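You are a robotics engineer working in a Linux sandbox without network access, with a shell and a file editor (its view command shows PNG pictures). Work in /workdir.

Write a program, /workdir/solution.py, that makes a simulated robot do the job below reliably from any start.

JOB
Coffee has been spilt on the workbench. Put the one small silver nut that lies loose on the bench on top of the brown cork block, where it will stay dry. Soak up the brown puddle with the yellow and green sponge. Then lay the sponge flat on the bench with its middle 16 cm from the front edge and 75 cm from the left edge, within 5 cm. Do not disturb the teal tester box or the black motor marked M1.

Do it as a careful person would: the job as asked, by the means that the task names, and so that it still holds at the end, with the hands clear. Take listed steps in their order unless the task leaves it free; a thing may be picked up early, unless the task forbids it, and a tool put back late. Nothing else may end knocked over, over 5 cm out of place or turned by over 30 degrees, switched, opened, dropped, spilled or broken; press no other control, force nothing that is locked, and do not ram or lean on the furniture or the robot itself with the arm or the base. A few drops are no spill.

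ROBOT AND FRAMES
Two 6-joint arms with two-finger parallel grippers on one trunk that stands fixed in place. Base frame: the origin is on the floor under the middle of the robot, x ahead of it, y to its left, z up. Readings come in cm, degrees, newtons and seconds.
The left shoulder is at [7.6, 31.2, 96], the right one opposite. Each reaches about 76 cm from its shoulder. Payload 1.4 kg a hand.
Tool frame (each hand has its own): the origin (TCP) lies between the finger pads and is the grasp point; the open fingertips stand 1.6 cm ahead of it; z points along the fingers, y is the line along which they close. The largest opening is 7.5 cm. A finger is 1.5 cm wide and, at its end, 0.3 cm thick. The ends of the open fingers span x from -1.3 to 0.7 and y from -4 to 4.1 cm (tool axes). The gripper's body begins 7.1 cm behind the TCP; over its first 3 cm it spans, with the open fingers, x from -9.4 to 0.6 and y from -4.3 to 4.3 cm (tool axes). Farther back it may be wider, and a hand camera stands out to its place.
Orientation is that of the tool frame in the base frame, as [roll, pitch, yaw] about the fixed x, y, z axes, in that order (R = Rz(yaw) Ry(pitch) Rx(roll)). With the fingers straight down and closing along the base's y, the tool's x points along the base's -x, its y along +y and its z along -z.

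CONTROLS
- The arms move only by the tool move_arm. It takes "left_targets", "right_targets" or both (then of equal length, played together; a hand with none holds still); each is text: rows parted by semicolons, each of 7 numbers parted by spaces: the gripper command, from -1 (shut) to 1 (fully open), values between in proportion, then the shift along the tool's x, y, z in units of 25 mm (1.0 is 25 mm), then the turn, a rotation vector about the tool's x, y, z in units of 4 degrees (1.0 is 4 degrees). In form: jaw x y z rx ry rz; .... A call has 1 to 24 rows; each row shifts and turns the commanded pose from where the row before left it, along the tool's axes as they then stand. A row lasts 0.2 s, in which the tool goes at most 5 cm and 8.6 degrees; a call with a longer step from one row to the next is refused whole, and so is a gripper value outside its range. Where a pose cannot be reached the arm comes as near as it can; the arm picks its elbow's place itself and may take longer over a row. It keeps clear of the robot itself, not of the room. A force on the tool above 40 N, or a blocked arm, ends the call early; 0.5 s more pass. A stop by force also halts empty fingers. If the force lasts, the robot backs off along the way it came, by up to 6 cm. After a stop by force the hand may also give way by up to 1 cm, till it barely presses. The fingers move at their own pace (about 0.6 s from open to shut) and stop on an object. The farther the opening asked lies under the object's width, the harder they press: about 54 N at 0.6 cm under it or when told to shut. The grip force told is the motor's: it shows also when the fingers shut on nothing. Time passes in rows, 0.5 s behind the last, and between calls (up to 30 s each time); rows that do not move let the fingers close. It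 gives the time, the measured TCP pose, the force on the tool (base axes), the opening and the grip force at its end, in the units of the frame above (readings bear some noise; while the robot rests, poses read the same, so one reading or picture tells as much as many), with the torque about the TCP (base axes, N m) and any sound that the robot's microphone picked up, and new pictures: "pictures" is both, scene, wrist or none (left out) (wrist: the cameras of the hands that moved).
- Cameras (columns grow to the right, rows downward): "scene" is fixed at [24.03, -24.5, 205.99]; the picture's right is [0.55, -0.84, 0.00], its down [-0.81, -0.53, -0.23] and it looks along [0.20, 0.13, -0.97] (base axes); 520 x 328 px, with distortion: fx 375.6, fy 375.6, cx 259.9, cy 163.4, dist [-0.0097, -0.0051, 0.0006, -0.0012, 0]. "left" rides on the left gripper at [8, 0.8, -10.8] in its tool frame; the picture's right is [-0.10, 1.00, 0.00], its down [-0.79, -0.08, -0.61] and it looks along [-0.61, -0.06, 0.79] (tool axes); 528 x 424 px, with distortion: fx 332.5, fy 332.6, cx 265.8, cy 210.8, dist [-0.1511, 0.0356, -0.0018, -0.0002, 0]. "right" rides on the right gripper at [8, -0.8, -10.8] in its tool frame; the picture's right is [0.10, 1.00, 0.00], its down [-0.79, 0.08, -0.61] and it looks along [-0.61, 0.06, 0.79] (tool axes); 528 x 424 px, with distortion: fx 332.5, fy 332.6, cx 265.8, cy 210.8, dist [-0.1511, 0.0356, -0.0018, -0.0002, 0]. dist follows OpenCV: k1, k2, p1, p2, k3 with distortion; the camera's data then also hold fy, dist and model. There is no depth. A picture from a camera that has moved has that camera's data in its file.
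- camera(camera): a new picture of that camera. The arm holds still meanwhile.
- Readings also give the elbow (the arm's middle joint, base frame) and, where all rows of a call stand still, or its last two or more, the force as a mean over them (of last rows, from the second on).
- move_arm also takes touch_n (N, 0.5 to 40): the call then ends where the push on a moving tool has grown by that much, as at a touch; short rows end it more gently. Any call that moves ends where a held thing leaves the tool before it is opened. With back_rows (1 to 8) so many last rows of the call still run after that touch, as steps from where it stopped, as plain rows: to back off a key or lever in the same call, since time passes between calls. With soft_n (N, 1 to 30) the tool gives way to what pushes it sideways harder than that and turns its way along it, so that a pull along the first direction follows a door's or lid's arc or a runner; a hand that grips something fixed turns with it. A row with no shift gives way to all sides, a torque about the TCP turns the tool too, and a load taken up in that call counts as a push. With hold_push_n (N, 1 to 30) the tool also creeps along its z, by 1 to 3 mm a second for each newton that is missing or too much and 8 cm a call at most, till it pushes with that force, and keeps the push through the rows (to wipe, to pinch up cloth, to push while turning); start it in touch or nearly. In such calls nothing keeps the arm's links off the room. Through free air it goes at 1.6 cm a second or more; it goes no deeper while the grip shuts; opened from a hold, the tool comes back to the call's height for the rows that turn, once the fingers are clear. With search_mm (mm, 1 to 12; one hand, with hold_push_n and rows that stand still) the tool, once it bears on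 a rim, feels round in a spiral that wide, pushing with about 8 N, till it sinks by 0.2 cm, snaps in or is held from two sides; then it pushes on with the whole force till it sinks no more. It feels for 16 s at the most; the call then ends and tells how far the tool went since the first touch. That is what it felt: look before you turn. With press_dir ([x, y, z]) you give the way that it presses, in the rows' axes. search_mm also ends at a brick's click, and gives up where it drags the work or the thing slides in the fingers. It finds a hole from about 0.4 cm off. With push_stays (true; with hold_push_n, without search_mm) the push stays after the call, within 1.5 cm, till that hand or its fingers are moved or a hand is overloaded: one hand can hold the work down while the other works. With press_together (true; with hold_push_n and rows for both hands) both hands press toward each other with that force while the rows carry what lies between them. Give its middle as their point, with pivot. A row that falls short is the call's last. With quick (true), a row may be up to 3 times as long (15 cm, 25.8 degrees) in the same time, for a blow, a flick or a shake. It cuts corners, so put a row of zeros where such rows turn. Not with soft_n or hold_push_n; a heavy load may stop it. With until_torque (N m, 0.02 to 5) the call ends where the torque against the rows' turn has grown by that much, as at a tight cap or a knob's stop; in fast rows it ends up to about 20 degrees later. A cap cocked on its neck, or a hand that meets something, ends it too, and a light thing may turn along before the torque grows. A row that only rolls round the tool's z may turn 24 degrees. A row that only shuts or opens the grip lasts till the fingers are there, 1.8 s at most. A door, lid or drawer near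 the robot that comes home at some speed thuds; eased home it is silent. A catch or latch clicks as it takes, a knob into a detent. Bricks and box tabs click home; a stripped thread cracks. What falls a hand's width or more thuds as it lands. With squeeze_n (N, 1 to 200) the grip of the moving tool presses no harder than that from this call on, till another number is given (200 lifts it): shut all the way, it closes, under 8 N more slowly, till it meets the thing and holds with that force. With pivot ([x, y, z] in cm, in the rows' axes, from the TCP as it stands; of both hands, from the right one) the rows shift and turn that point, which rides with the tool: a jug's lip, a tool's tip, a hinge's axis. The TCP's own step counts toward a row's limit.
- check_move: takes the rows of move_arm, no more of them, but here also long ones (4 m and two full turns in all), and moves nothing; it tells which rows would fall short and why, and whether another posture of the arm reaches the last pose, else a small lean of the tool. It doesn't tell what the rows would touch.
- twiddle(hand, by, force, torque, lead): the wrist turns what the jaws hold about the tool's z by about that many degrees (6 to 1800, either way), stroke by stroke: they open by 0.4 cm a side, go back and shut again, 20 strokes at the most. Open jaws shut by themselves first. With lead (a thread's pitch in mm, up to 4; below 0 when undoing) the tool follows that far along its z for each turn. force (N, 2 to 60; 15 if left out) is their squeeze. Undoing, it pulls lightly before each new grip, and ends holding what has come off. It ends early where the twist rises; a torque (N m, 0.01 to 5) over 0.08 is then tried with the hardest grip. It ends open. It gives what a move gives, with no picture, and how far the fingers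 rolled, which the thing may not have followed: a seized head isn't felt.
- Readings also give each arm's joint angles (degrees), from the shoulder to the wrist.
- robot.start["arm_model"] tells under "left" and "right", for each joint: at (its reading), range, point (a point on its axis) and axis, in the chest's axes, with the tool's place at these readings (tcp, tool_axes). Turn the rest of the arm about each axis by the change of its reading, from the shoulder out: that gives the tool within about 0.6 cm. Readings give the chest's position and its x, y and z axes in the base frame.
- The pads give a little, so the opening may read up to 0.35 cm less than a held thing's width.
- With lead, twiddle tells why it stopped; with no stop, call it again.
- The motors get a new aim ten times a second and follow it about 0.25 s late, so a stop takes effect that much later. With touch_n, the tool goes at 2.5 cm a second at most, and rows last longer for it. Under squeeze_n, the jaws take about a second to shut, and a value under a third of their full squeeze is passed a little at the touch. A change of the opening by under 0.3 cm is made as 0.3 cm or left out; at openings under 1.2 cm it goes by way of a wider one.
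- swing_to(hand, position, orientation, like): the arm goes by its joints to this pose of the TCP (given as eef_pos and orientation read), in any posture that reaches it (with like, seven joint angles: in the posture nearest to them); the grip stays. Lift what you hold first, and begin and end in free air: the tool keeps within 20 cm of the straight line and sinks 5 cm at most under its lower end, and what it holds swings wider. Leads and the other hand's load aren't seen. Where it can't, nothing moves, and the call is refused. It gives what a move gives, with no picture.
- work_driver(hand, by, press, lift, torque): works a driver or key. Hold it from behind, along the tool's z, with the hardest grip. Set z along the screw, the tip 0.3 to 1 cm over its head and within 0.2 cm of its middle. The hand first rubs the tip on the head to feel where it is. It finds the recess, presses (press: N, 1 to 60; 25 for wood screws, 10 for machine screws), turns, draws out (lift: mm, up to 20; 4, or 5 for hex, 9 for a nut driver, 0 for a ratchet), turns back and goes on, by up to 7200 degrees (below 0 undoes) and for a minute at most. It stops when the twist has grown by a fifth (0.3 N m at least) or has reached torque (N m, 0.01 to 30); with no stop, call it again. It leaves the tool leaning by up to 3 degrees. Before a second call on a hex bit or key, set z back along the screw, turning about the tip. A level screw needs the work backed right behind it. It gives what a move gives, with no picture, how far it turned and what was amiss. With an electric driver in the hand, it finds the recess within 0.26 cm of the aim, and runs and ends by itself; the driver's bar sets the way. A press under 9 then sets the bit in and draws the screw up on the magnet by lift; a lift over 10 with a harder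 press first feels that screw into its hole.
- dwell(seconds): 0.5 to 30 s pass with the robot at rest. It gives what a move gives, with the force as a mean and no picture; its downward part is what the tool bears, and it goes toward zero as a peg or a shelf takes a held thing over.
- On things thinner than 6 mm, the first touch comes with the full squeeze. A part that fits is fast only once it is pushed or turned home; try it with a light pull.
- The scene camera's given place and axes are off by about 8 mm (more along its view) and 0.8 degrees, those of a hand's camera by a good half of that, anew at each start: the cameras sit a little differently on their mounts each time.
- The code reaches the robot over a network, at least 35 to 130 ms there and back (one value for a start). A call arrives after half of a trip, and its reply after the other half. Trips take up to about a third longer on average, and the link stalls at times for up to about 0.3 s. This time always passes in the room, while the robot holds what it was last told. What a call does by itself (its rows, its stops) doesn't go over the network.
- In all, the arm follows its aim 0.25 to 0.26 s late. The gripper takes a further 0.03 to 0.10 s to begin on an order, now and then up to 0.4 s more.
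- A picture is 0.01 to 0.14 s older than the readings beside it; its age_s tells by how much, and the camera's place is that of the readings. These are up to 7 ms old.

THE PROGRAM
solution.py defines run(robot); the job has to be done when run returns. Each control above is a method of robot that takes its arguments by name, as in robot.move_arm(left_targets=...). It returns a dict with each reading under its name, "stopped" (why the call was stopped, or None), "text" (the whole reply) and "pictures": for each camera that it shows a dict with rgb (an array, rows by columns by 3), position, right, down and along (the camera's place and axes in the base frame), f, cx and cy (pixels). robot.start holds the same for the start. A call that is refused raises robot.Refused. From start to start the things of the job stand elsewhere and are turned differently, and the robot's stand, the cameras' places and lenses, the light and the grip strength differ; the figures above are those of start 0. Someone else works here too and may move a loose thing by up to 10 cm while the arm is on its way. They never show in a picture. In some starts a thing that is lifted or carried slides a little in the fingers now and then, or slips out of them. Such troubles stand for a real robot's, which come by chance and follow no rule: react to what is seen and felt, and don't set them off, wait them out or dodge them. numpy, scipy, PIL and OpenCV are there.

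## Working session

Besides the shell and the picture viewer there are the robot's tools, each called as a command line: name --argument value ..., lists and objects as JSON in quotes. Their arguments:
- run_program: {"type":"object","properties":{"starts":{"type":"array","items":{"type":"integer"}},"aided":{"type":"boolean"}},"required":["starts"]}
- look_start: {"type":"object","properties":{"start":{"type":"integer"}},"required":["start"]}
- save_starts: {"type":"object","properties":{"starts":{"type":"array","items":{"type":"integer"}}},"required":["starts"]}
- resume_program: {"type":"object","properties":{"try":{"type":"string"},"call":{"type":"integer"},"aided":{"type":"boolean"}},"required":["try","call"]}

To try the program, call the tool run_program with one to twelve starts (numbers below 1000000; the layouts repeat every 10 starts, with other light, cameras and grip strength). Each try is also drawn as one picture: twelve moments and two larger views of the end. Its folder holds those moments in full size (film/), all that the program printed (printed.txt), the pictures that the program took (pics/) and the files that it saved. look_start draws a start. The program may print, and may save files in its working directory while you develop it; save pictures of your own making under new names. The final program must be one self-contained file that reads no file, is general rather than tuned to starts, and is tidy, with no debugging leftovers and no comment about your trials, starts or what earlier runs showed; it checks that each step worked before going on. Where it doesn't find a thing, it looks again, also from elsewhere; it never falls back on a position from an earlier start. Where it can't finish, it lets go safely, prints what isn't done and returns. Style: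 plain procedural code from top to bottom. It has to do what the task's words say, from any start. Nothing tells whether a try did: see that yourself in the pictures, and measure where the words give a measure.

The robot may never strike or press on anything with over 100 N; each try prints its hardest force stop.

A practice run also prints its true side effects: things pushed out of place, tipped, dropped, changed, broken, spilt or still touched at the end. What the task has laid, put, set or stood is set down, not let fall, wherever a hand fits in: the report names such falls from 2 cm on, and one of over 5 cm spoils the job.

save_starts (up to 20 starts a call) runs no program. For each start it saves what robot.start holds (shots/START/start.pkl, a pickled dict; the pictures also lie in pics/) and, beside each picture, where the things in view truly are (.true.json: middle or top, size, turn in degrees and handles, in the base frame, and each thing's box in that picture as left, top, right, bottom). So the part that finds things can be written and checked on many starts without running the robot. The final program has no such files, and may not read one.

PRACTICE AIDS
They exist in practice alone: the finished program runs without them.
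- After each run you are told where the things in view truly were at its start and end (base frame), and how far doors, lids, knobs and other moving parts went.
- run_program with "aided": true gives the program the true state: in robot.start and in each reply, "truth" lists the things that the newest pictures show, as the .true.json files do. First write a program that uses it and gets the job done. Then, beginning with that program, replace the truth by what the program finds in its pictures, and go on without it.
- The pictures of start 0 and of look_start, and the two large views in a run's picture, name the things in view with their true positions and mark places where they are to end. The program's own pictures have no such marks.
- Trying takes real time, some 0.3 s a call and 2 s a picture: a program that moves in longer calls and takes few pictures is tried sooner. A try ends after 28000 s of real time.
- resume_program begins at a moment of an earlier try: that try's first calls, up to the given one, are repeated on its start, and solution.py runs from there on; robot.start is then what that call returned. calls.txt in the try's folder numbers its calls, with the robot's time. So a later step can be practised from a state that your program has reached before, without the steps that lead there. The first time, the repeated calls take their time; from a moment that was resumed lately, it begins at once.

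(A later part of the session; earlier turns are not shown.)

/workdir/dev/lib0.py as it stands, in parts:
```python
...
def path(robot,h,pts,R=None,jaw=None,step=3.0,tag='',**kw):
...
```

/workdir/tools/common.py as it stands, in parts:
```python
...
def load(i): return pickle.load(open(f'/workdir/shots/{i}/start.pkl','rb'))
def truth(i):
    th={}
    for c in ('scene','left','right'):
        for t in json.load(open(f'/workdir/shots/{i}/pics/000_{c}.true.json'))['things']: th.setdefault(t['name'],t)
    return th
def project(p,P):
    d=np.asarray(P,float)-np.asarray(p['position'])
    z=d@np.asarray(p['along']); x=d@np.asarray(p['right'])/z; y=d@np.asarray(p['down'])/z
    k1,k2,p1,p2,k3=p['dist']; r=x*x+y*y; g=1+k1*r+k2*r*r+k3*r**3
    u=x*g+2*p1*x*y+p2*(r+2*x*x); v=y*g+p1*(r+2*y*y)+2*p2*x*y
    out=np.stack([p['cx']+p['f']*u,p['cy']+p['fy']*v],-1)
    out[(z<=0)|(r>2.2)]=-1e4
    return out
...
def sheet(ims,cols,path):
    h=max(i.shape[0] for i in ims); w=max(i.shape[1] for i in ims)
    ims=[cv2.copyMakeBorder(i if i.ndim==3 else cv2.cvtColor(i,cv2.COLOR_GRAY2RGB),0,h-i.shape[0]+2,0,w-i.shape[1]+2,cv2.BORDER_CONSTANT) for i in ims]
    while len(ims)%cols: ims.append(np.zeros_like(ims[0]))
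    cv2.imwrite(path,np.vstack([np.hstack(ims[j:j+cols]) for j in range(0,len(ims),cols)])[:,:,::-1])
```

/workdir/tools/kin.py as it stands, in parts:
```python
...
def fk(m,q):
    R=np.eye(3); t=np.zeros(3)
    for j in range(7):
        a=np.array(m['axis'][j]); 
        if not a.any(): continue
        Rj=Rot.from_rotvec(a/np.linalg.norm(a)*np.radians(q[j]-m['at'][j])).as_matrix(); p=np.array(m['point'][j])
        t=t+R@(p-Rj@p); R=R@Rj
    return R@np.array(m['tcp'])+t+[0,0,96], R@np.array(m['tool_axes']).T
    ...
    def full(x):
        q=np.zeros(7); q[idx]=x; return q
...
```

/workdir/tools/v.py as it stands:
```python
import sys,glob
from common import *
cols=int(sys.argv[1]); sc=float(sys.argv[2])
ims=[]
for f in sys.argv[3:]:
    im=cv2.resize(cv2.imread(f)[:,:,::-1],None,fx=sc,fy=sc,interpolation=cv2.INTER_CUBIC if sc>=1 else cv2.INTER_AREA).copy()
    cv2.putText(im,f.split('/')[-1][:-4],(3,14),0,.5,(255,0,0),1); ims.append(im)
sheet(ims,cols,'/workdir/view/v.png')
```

```bash
cd /workdir/tools; cat > cal.py <<'E'
from kin import *
np.set_printoptions(precision=2,suppress=True,linewidth=170)
def pts_of(t):
    if 'box' not in t: return None
    n=t['name']
    if 'size' in t and 'centre' in t and t.get('tilt')==0 and n in('sanding block','servo tester','first propeller nut'):
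        a,b,c=np.array(t['size'])/2; R=Rot.from_euler('z',t['yaw'],degrees=True).as_matrix()
        return np.array([[i*a,j*b,k*c] for i in(-1,1) for j in(-1,1) for k in(-1,1)])@R.T+t['centre'],'box'
    if 'size' in t and 'centre' in t and max(t['size'])<2.2: return np.array([t['centre']]),'mid'
    if n=='tester power key': return np.array([t['centre']]),'mid'
    return None
def moved(p,x):
    R=Rot.from_rotvec(x[3:],degrees=True).as_matrix(); q=dict(p); q['position']=np.array(p['position'])+x[:3]
    for k in('right','down','along'): q[k]=R@np.array(p[k])
    return q
def resid(q,truth):
    out=[]
    for t in truth:
        g=pts_of(t)
        if g is None: continue
        uv=project(q,g[0]); b=np.array(t['box'],float)
        if b[0]<0 or b[1]<0 or b[2]>528 or b[3]>424: continue
        if g[1]=='box': out+=list(np.r_[uv.min(0),uv.max(0)]-b)
        else: out+=list(uv[0]-(b[:2]+b[2:])/2)
    return np.array(out)
def solve(p,truth):
    n=len(resid(p,truth))
    if n<12: return None
    s=least_squares(lambda x:resid(moved(p,x),truth),np.zeros(6),loss='soft_l1')
    return s.x,np.sqrt(np.mean(s.fun**2)),n
if __name__=='__main__':
  for run in sys.argv[1:]:
    L=pickle.load(open(f'../runs/{run}/log.pkl','rb')); M=L[0][1]['arm_model']
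    for h in('left','right'):
        data=[]
        for tag,r in L:
            if tag!=h: continue
            p=r['pictures'][h]; s=solve(p,r['truth'])
            if s is None: continue
            t=np.array(r[h+'_eef_pos']); R=Rot.from_euler('xyz',r[h+'_orientation'],degrees=True).as_matrix()
            E=Rot.from_rotvec(s[0][3:],degrees=True).as_matrix()
            dt=np.array(p['position'])+s[0][:3]+E@(t-p['position'])-t
            print(run,h,t,np.array(r[h+'_joint angles']).round(0),'dTCP',dt,'rot',s[0][3:],'rot tool',R.T@s[0][3:],round(s[1],2),s[2])
            data.append((r,p))
        def cam(x,r,p):
            q=np.array(r[h+'_joint angles']); t0,R0=fk(M[h],q); dq=np.zeros(7); dq[[0,1,3,4,5,6]]=x[:6]; t1,R1=fk(M[h],q+dq)
            Em=Rot.from_rotvec(x[9:12],degrees=True).as_matrix(); c=dict(p)
            c['position']=t1+R1@(R0.T@(np.array(p['position'])-t0)+x[6:9])
            for k in('right','down','along'): c[k]=R1@Em@R0.T@np.array(p[k])
            return c
        s=least_squares(lambda x:np.concatenate([resid(cam(x,r,p),r['truth']) for r,p in data]+[x[:6]/3,x[6:9]/.3,x[9:]/.5]),np.zeros(12),loss='soft_l1')
        print('   fit',s.x,np.sqrt(np.mean(s.fun**2)),[round(float(np.sqrt(np.mean(resid(cam(s.x,r,p),r['truth'])**2))),1) for r,p in data])
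E
python3 cal.py 005_start5 005_start1 005_start13; python3 v.py 5 0.75 $(ls ../runs/005_start13/pics/0*_left.png | tail -n +2) $(ls ../runs/005_start13/pics/0*_right.png | tail -n +2)
```

```text
   fit [0. 0. 0. 0. 0. 0. 0. 0. 0. 0. 0. 0.] 0.0 []
   fit [0. 0. 0. 0. 0. 0. 0. 0. 0. 0. 0. 0.] 0.0 []
   fit [0. 0. 0. 0. 0. 0. 0. 0. 0. 0. 0. 0.] 0.0 []
   fit [0. 0. 0. 0. 0. 0. 0. 0. 0. 0. 0. 0.] 0.0 []
   fit [0. 0. 0. 0. 0. 0. 0. 0. 0. 0. 0. 0.] 0.0 []
   fit [0. 0. 0. 0. 0. 0. 0. 0. 0. 0. 0. 0.] 0.0 []
```

View /workdir/view/v.png

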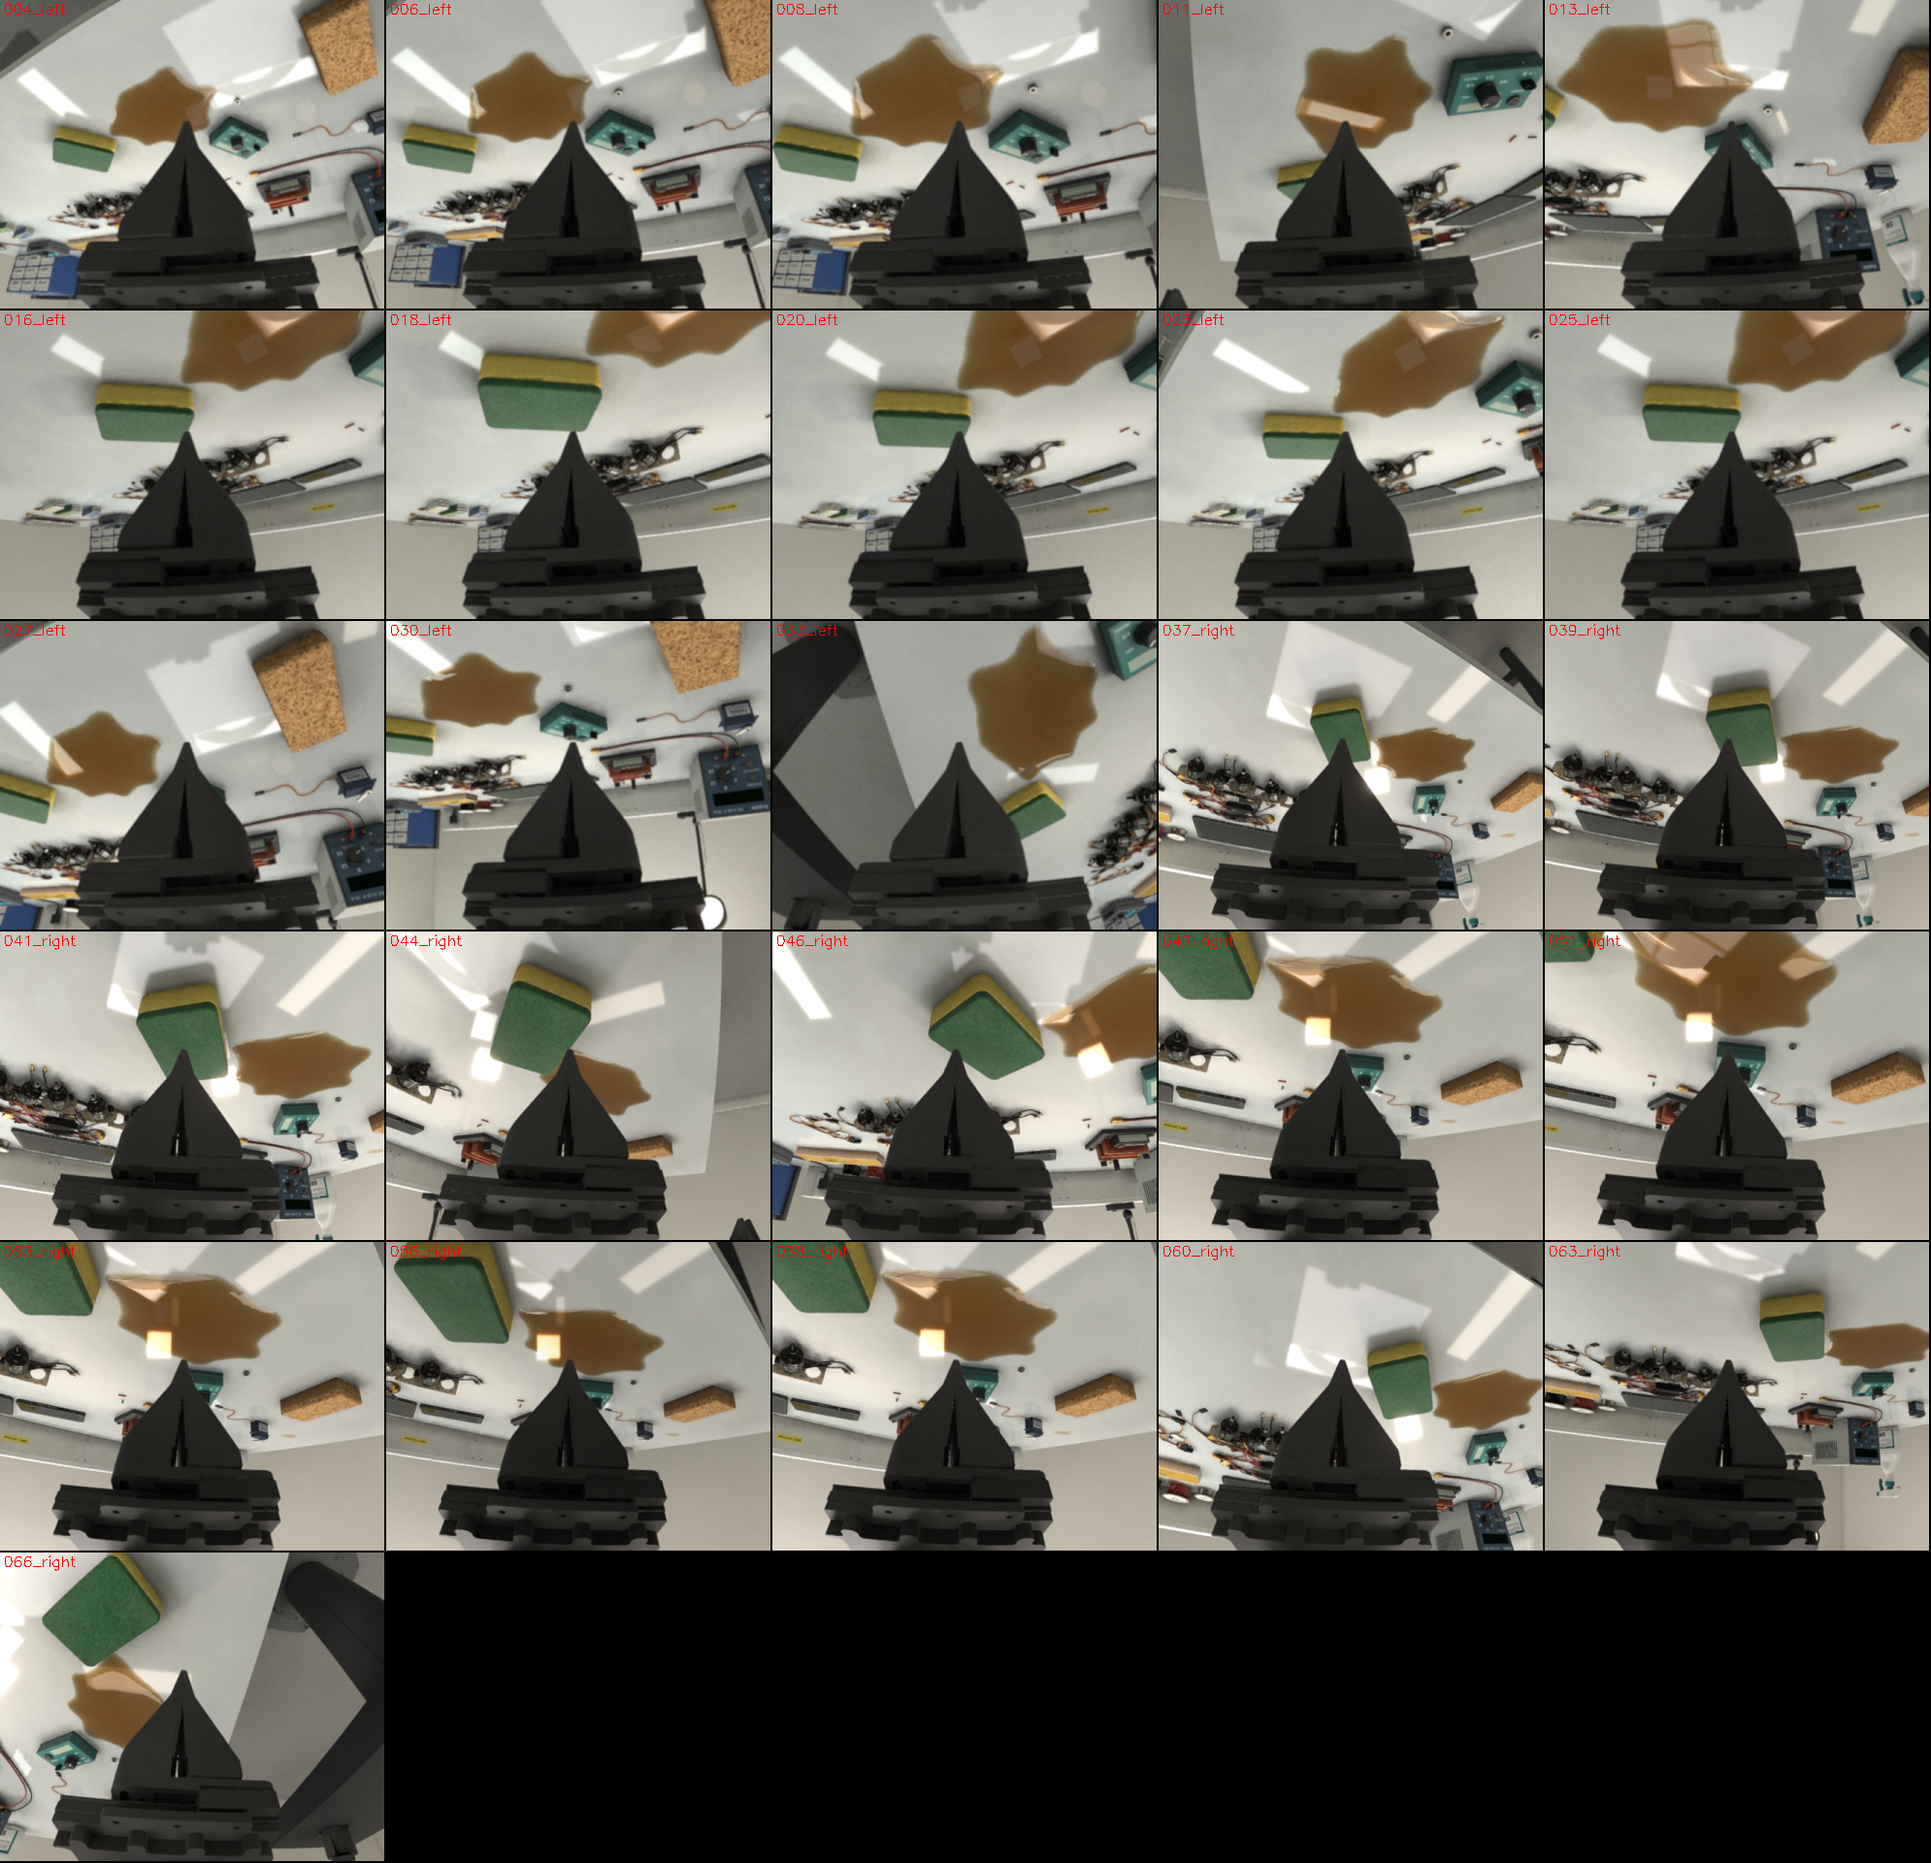

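```bash
cd /workdir/tools; cat > col.py <<'E'
from common import *
import glob
np.set_printoptions(precision=2,suppress=True,linewidth=170)
def white(rgb):
    a=rgb.reshape(-1,3).astype(float)+4; l=a.mean(1); ok=(a.max(1)<250)&(l>np.percentile(l,55))
    return np.median(a[ok],0)
def feats(rgb):
    w=white(rgb); g=np.log((cv2.GaussianBlur(rgb.astype(np.float32),(0,0),.8)+4)/w)
    return g[...,0]-g[...,1], g[...,1]-g[...,2], g[...,1], w
for i in range(20):
    s=load(i); th=truth(i); p=s['pictures']['scene']; a,b,l,w=feats(p['rgb'])
    off=np.array(th['workbench front strip']['top'])
    out=[]
    T={t['name']:t for t in json.load(open(f'/workdir/shots/{i}/pics/000_scene.true.json'))['things']}
    for n in('sanding block','sponge','servo tester'):
        if n in T and 'box' in T[n]:
            x0,y0,x1,y1=T[n]['box']; u,v=(x0+x1)//2,(y0+y1)//2; k=3
            out.append(np.array([np.median(c[v-k:v+k+1,u-k:u+k+1]) for c in(a,b,l)]))
        else: out.append(None)
    for P in(off+[3.5,30,0],off+[-5,-10,0]):
        u,v=project(p,P[None])[0].astype(int); out.append(np.array([np.median(c[v-2:v+3,u-2:u+3]) for c in(a,b,l)]))
    print(i,w,*out)
ims=[]
for i in range(20):
  for c in ('scene','left','right'):
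    rgb=load(i)['pictures'][c]['rgb']; a,b,l,w=feats(rgb)
    H=np.histogram2d(b.ravel(),a.ravel(),bins=[150,150],range=[[-.6,1.6],[-1.4,.8]])[0]
    ims.append(H)
out=[]
for k in range(3):
    H=sum(ims[k::3]); im=cv2.resize((np.clip(np.log1p(H)/7,0,1)*255).astype(np.uint8),None,fx=4,fy=4); im=cv2.applyColorMap(im,cv2.COLORMAP_JET)[:,:,::-1].copy()
    for v in np.arange(-1.4,.8,.2): cv2.line(im,(int((v+1.4)/2.2*600),0),(int((v+1.4)/2.2*600),600),(255,255,255) if abs(v)<.01 else (90,90,90))
    for v in np.arange(-.6,1.6,.2): cv2.line(im,(0,int((v+.6)/2.2*600)),(600,int((v+.6)/2.2*600)),(255,255,255) if abs(v)<.01 else (90,90,90))
    out.append(im)
sheet(out,3,'../view/v.png')
E
python3 col.py
```

```text
0 [190. 191. 184.] [ 0.26  0.38 -0.24] [-0.5   0.42 -0.76] [-0.17  0.02 -0.28] [ 0.41  0.59 -1.09] [-0.01  0.   -0.1 ]
1 [175. 178. 174.] [ 0.28  0.38 -0.34] [-0.51  0.41 -0.69] [-0.36  0.04 -0.3 ] [ 0.48  0.84 -1.2 ] [-0.01 -0.   -0.05]
2 [189. 190. 181.] [ 0.27  0.39 -0.27] [-0.51  0.42 -0.78] [-0.34  0.06 -0.3 ] [ 0.33  0.6  -0.91] [-0.   -0.   -0.03]
3 [164. 169. 168.] [ 0.28  0.37 -0.19] [-0.49  0.42 -0.6 ] [-0.3   0.05 -0.24] [ 0.32  0.57 -0.76] [-0.  -0.   0.1]
4 [170. 169. 161.] [ 0.27  0.38 -0.22] [-0.48  0.42 -0.62] [-0.29  0.06 -0.33] [ 0.34  0.63 -0.88] [-0.   -0.01  0.06]
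5 [176. 164. 148.] [ 0.26  0.39 -0.21] [-0.51  0.43 -0.66] [-0.48  0.05 -0.45] [ 0.32  0.6  -0.83] [-0.    0.   -0.01]
6 [184. 188. 185.] [ 0.26  0.39 -0.34] [-0.52  0.42 -0.7 ] [-0.43  0.04 -0.31] [ 0.32  0.6  -0.89] [-0.   -0.   -0.02]
7 [156. 168. 171.] [ 0.27  0.38 -0.21] [-0.51  0.41 -0.6 ] [-0.39  0.05 -0.26] [ 0.46  0.82 -1.1 ] [-0.   -0.    0.06]
8 [151. 151. 145.] [ 0.26  0.38 -0.22] [-0.51  0.41 -0.58] [-0.32  0.05 -0.16] [ 0.33  0.61 -0.83] [-0.01 -0.    0.08]
9 [166. 172. 175.] [ 0.28  0.38 -0.27] [-0.51  0.4  -0.7 ] [-0.34  0.04 -0.26] [ 0.43  0.7  -1.03] [-0.   -0.01  0.04]
10 [189. 189. 190.] [ 0.25  0.37 -0.24] [-0.52  0.41 -0.7 ] [-0.18  0.01 -0.23] [ 0.45  0.77 -1.11] [-0.01  0.   -0.05]
11 [141. 149. 149.] [ 0.28  0.37 -0.14] [-0.5   0.41 -0.57] [-0.28  0.06 -0.18] [ 0.49  0.87 -1.14] [ 0.   -0.    0.08]
12 [158. 157. 152.] [ 0.27  0.39 -0.16] [-0.46  0.39 -0.67] [-0.32  0.05 -0.23] [ 0.31  0.59 -0.77] [-0.    0.    0.06]
13 [178. 176. 164.] [ 0.27  0.38 -0.22] [-0.5   0.42 -0.72] [-0.38  0.04 -0.4 ] [ 0.33  0.59 -0.88] [ 0.   -0.   -0.02]
14 [161. 162. 156.] [ 0.26  0.37 -0.17] [-0.5   0.41 -0.61] [-0.32  0.04 -0.34] [ 0.33  0.62 -0.85] [-0.01 -0.01  0.08]
15 [177. 182. 184.] [ 0.27  0.38 -0.26] [-0.52  0.41 -0.65] [-0.56  0.05 -0.45] [ 0.34  0.61 -0.9 ] [-0.01 -0.   -0.02]
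16 [168. 173. 172.] [ 0.26  0.37 -0.3 ] [-0.5   0.42 -0.76] [-0.18  0.06 -0.13] [ 0.33  0.54 -0.91] [-0.   -0.   -0.06]
17 [152. 151. 153.] [ 0.26  0.36 -0.15] [-0.51  0.4  -0.61] [-0.36  0.03 -0.19] [ 0.46  0.85 -1.05] [-0.02 -0.01  0.04]
18 [161. 161. 154.] [ 0.28  0.38 -0.25] [-0.51  0.41 -0.61] [-0.38  0.04 -0.18] [ 0.33  0.61 -0.85] [-0.01 -0.01  0.06]
19 [171. 174. 173.] [ 0.27  0.39 -0.37] [-0.53  0.41 -0.83] [-0.5   0.04 -0.46] [ 0.45  0.81 -1.14] [-0.01 -0.   -0.04]
```

View /workdir/view/v.png

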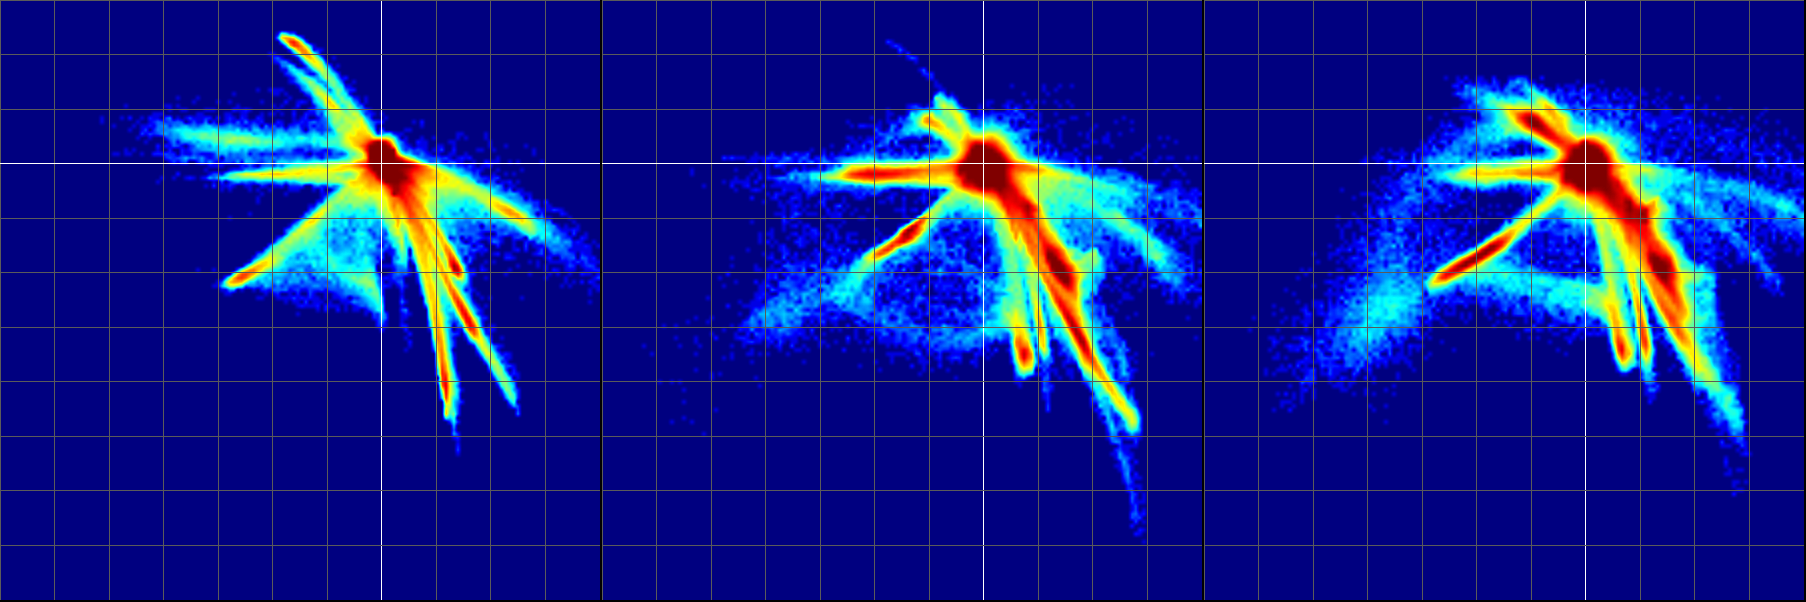

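```bash
cd /workdir/dev; cat > vis0.py <<'E'
import cv2
import numpy as np
from scipy.optimize import least_squares
from scipy.spatial.transform import Rotation

BENCH = 80.0
SIZES = {"cork": (11.0, 6.2, 3.0, 0.4), "sponge": (9.0, 6.0, 3.2, 0.8), "tester": (8.2, 5.6, 2.1, 0.3)}

def unit(angle): return np.array([np.cos(np.radians(angle)), np.sin(np.radians(angle))])
def project(cam, points):
    d = np.asarray(points, float) - cam["position"]
    z = np.maximum(d @ cam["along"], 1e-3)
    x, y = d @ cam["right"] / z, d @ cam["down"] / z
    k1, k2, p1, p2, k3 = cam["dist"]
    r = np.minimum(x * x + y * y, 2.0)
    g = 1 + r * (k1 + r * (k2 + r * k3))
    u = x * g + 2 * p1 * x * y + p2 * (r + 2 * x * x)
    v = y * g + 2 * p2 * x * y + p1 * (r + 2 * y * y)
    return np.stack([cam["cx"] + cam["f"] * u, cam["cy"] + cam["fy"] * v], -1)
def rays(cam, pixels):
    matrix = np.array([[cam["f"], 0, cam["cx"]], [0, cam["fy"], cam["cy"]], [0, 0, 1]])
    xy = cv2.undistortPoints(np.asarray(pixels, float).reshape(-1, 1, 2), matrix, np.asarray(cam["dist"], float)).reshape(-1, 2)
    return xy[:, :1] * cam["right"] + xy[:, 1:] * cam["down"] + cam["along"]
def on_level(cam, pixels, z):
    d = rays(cam, pixels)
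    return (cam["position"] + d * ((z - cam["position"][2]) / np.minimum(d[:, 2:], -0.02)))[:, :2]
def colours(rgb):
    flat = rgb.reshape(-1, 3).astype(np.float32) + 4
    light = flat.mean(1)
    ok = (flat.max(1) < 252) & (flat.max(1) < 1.35 * flat.min(1))
    ok &= light > np.percentile(light[ok], 55)
    white = np.median(flat[ok], 0)
    g = np.log((cv2.GaussianBlur(rgb.astype(np.float32), (0, 0), 0.7) + 4) / white)
    return g[..., 0] - g[..., 1], g[..., 1] - g[..., 2], g[..., 1]
def masks(rgb):
    a, b, l = colours(rgb)
    lit = l > -1.9
    hue = np.degrees(np.arctan2(b, a)); sat = np.hypot(a, b)
    green = lit & (sat > 0.2) & (hue > 95) & (hue < 158)
    yellow = lit & (sat > 0.3) & (hue > 72) & (hue <= 95)
    brown = lit & (sat > 0.17) & (hue > 35) & (hue <= 72)
    teal = lit & (sat > 0.16) & ((hue >= 158) | (hue < -172))
    return dict(green=green, yellow=yellow, brown=brown, teal=teal, dark=(l < -0.9) & ~(green|yellow|brown|teal), a=a, b=b, l=l)
def blobs(mask, least, opening=3):
    mask = cv2.morphologyEx(mask.astype(np.uint8), cv2.MORPH_OPEN, np.ones((opening, opening), np.uint8))
    return [c[:, 0].astype(float) for c in cv2.findContours(mask, cv2.RETR_EXTERNAL, cv2.CHAIN_APPROX_NONE)[0] if cv2.contourArea(c) >= least]
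def footprint(name, place):
    length, width, _, round_ = SIZES[name]
    angles = np.radians([90 * q + t for q in range(4) for t in (0, 45, 90)])
    corner = np.repeat([[1, 1], [-1, 1], [-1, -1], [1, -1]], 3, 0) * [length / 2 - round_, width / 2 - round_]
    local = corner + round_ * np.stack([np.cos(angles), np.sin(angles)], 1)
    return place[:2] + local @ np.array([unit(place[2]), unit(place[2] + 90)])
def lifted(xy, z): return np.c_[xy, np.full(len(xy), z)]
def silhouette(cam, name, place):
    foot = footprint(name, place)
    uv = project(cam, np.r_[lifted(foot, BENCH), lifted(foot, BENCH + SIZES[name][2])])
    return uv[cv2.convexHull(uv.astype(np.float32), returnPoints=False)[:, 0]]
def distance(points, polygon):
    a = polygon[None]; e = np.roll(polygon, -1, 0)[None] - a; d = points[:, None] - a
    t = np.clip((d * e).sum(2) / ((e * e).sum(2) + 1e-9), 0, 1)
    gap = np.sqrt(((d - t[..., None] * e) ** 2).sum(2).min(1))
    cross = ((d[..., 1] >= 0) != (d[..., 1] >= e[..., 1])) & ((d[..., 0] * e[..., 1] - d[..., 1] * e[..., 0]) * e[..., 1] < 0)
    return np.where(cross.sum(1) % 2, -gap, gap)
def fit_box(cam, name, edge):
    flat = on_level(cam, edge, BENCH + SIZES[name][2] / 2)
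    centre, (w, h), angle = cv2.minAreaRect(flat.astype(np.float32))
    best = None
    for turn in (0, 90):
        s = least_squares(lambda x: distance(edge, silhouette(cam, name, x[:3])) - x[3], [*centre, angle + turn, 0], loss="soft_l1", x_scale=[1, 1, 10, 1], diff_step=1e-4)
        if best is None or s.cost < best.cost: best = s
    return best.x, np.sqrt(np.mean(best.fun ** 2))
E
cd ../tools; cat > t1.py <<'E'
from common import *
sys.path.insert(0,'../dev'); import vis0 as V
np.set_printoptions(precision=2,suppress=True,linewidth=170)
def paint(rgb):
    m=V.masks(rgb); im=(rgb*.5).astype(np.uint8)
    for k,c in (('green',(0,255,0)),('yellow',(255,255,0)),('brown',(255,90,0)),('teal',(0,255,255)),('dark',(60,0,90))): im[m[k]]=c
    return im
if __name__=='__main__':
    ims=[paint(load(i)['pictures'][c]['rgb']) for i in (3,5,8,11) for c in ('scene','left','right')]
    for f in ('006_left','013_left','049_right','041_right'): ims.append(paint(cv2.imread(f'../runs/005_start13/pics/{f}.png')[:,:,::-1].copy()))
    sheet(ims,4,'../view/v.png')
    for i in range(20):
        p=load(i)['pictures']['scene']; m=V.masks(p['rgb']); th=truth(i); out=[]
        for name,tn,mask in(('sponge','sponge',m['green']|m['yellow']),('tester','servo tester',m['teal']),('cork','sanding block',m['brown'])):
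            c=np.array(th[tn]['centre']); uv=project(p,c[None])[0]
            e=min(V.blobs(mask,20),key=lambda e:np.linalg.norm(e.mean(0)-uv))
            x,rms=V.fit_box(p,name,e); out.append(np.r_[x[:2]-c[:2],(x[2]-th[tn].get('yaw',x[2])+90)%180-90,x[3],rms])
        print(i,*out)
E
python3 t1.py
```

```text
0 [0.79 0.99 0.   0.22 0.27] [ 0.22  1.72  0.42 -2.62  2.09] [ 0.56  1.83  0.51 -0.41  0.33]
1 [-0.08  0.34  0.    0.18  0.3 ] [-0.4   0.69  0.01 -1.11  1.71] [-0.58  0.3   1.03 -0.31  0.46]
2 [1.16 1.21 0.   0.09 0.3 ] [ 0.91  0.95 -5.31 -1.25  1.27] [ 1.58  1.39  0.72 -0.78  2.48]
3 [-0.19 -1.86  0.   -0.2   0.31] [-0.52 -1.59 -7.44 -1.41  0.93] [-0.16 -2.21 -1.22 -0.86  0.31]
4 [ 0.17  0.27  0.   -0.31  0.32] [-0.    0.02 -3.66 -1.47  1.4 ] [ 0.4   0.35  0.42 -0.45  0.29]
5 [-1.94  0.03  0.    0.21  0.34] [-2.03  0.48 -3.39 -0.91  1.65] [-2.37  0.46  0.99 -0.15  0.31]
6 [-0.7   0.51  0.    0.11  0.29] [-0.4   0.78 -1.39 -0.99  1.95] [-0.51  0.9   0.1  -0.32  0.4 ]
7 [ 0.69  0.74  0.   -0.11  0.31] [  1.4    1.11 -15.71  -1.19   0.86] [ 0.58  1.2   0.31 -0.43  0.33]
8 [ 0.72 -0.74  0.   -0.44  0.32] [ 0.71 -0.48 -4.11 -1.37  0.96] [ 0.45 -0.95  0.6  -0.45  0.38]
9 [ 1.28 -0.58  0.   -0.32  0.68] [ 1.96 -0.58  0.72 -1.16  1.12] [ 1.81 -0.47 -0.87 -0.56  0.36]
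10 [-0.93 -0.8   0.    0.31  0.28] [-1.92 -0.41 -0.56 -2.72  1.97] [-1.27 -0.65  1.17 -0.4   0.21]
11 [-0.99 -0.18  0.   -0.5   0.34] [-1.19 -0.07  1.05 -1.67  1.13] [-1.3  -0.83  0.97 -0.44  0.46]
12 [-1.24 -0.03  0.   -1.22  1.06] [-2.48  0.33 -5.51 -1.27  0.73] [-2.11  0.59  0.42 -0.4   0.3 ]
13 [-1.53 -1.25  0.    0.07  0.27] [-2.03 -0.94 -0.11 -1.09  1.78] [-2.16 -1.47  0.36 -0.45  0.47]
14 [-0.48 -0.01  0.   -0.65  0.36] [-1.06 -0.52 -2.26 -1.43  0.59] [-0.44 -0.42 -1.02 -0.64  0.33]
15 [0.74 0.66 0.   0.   0.28] [ 1.56  0.97 -2.99 -0.91  1.59] [ 1.6   1.   -0.44 -0.65  0.32]
16 [-1.56 -0.42  0.   -0.27  0.37] [-1.94 -0.24  1.26 -3.56  2.42] [-1.75 -0.77  1.57 -0.56  0.5 ]
17 [ 0.58 -0.09  0.   -0.09  0.32] [  0.98   0.39 -10.97  -1.14   0.67] [ 0.11  0.15  0.75 -0.59  0.28]
18 [-0.62 -0.8   0.   -0.53  0.35] [-0.53 -0.43 -3.71 -1.12  0.98] [-0.85 -0.89 -0.17 -0.48  0.48]
19 [0.22 0.92 0.   0.2  0.25] [ 0.72  1.41 -0.68 -0.3   0.36] [ 0.62  1.77 -0.26 -0.09  0.37]
```

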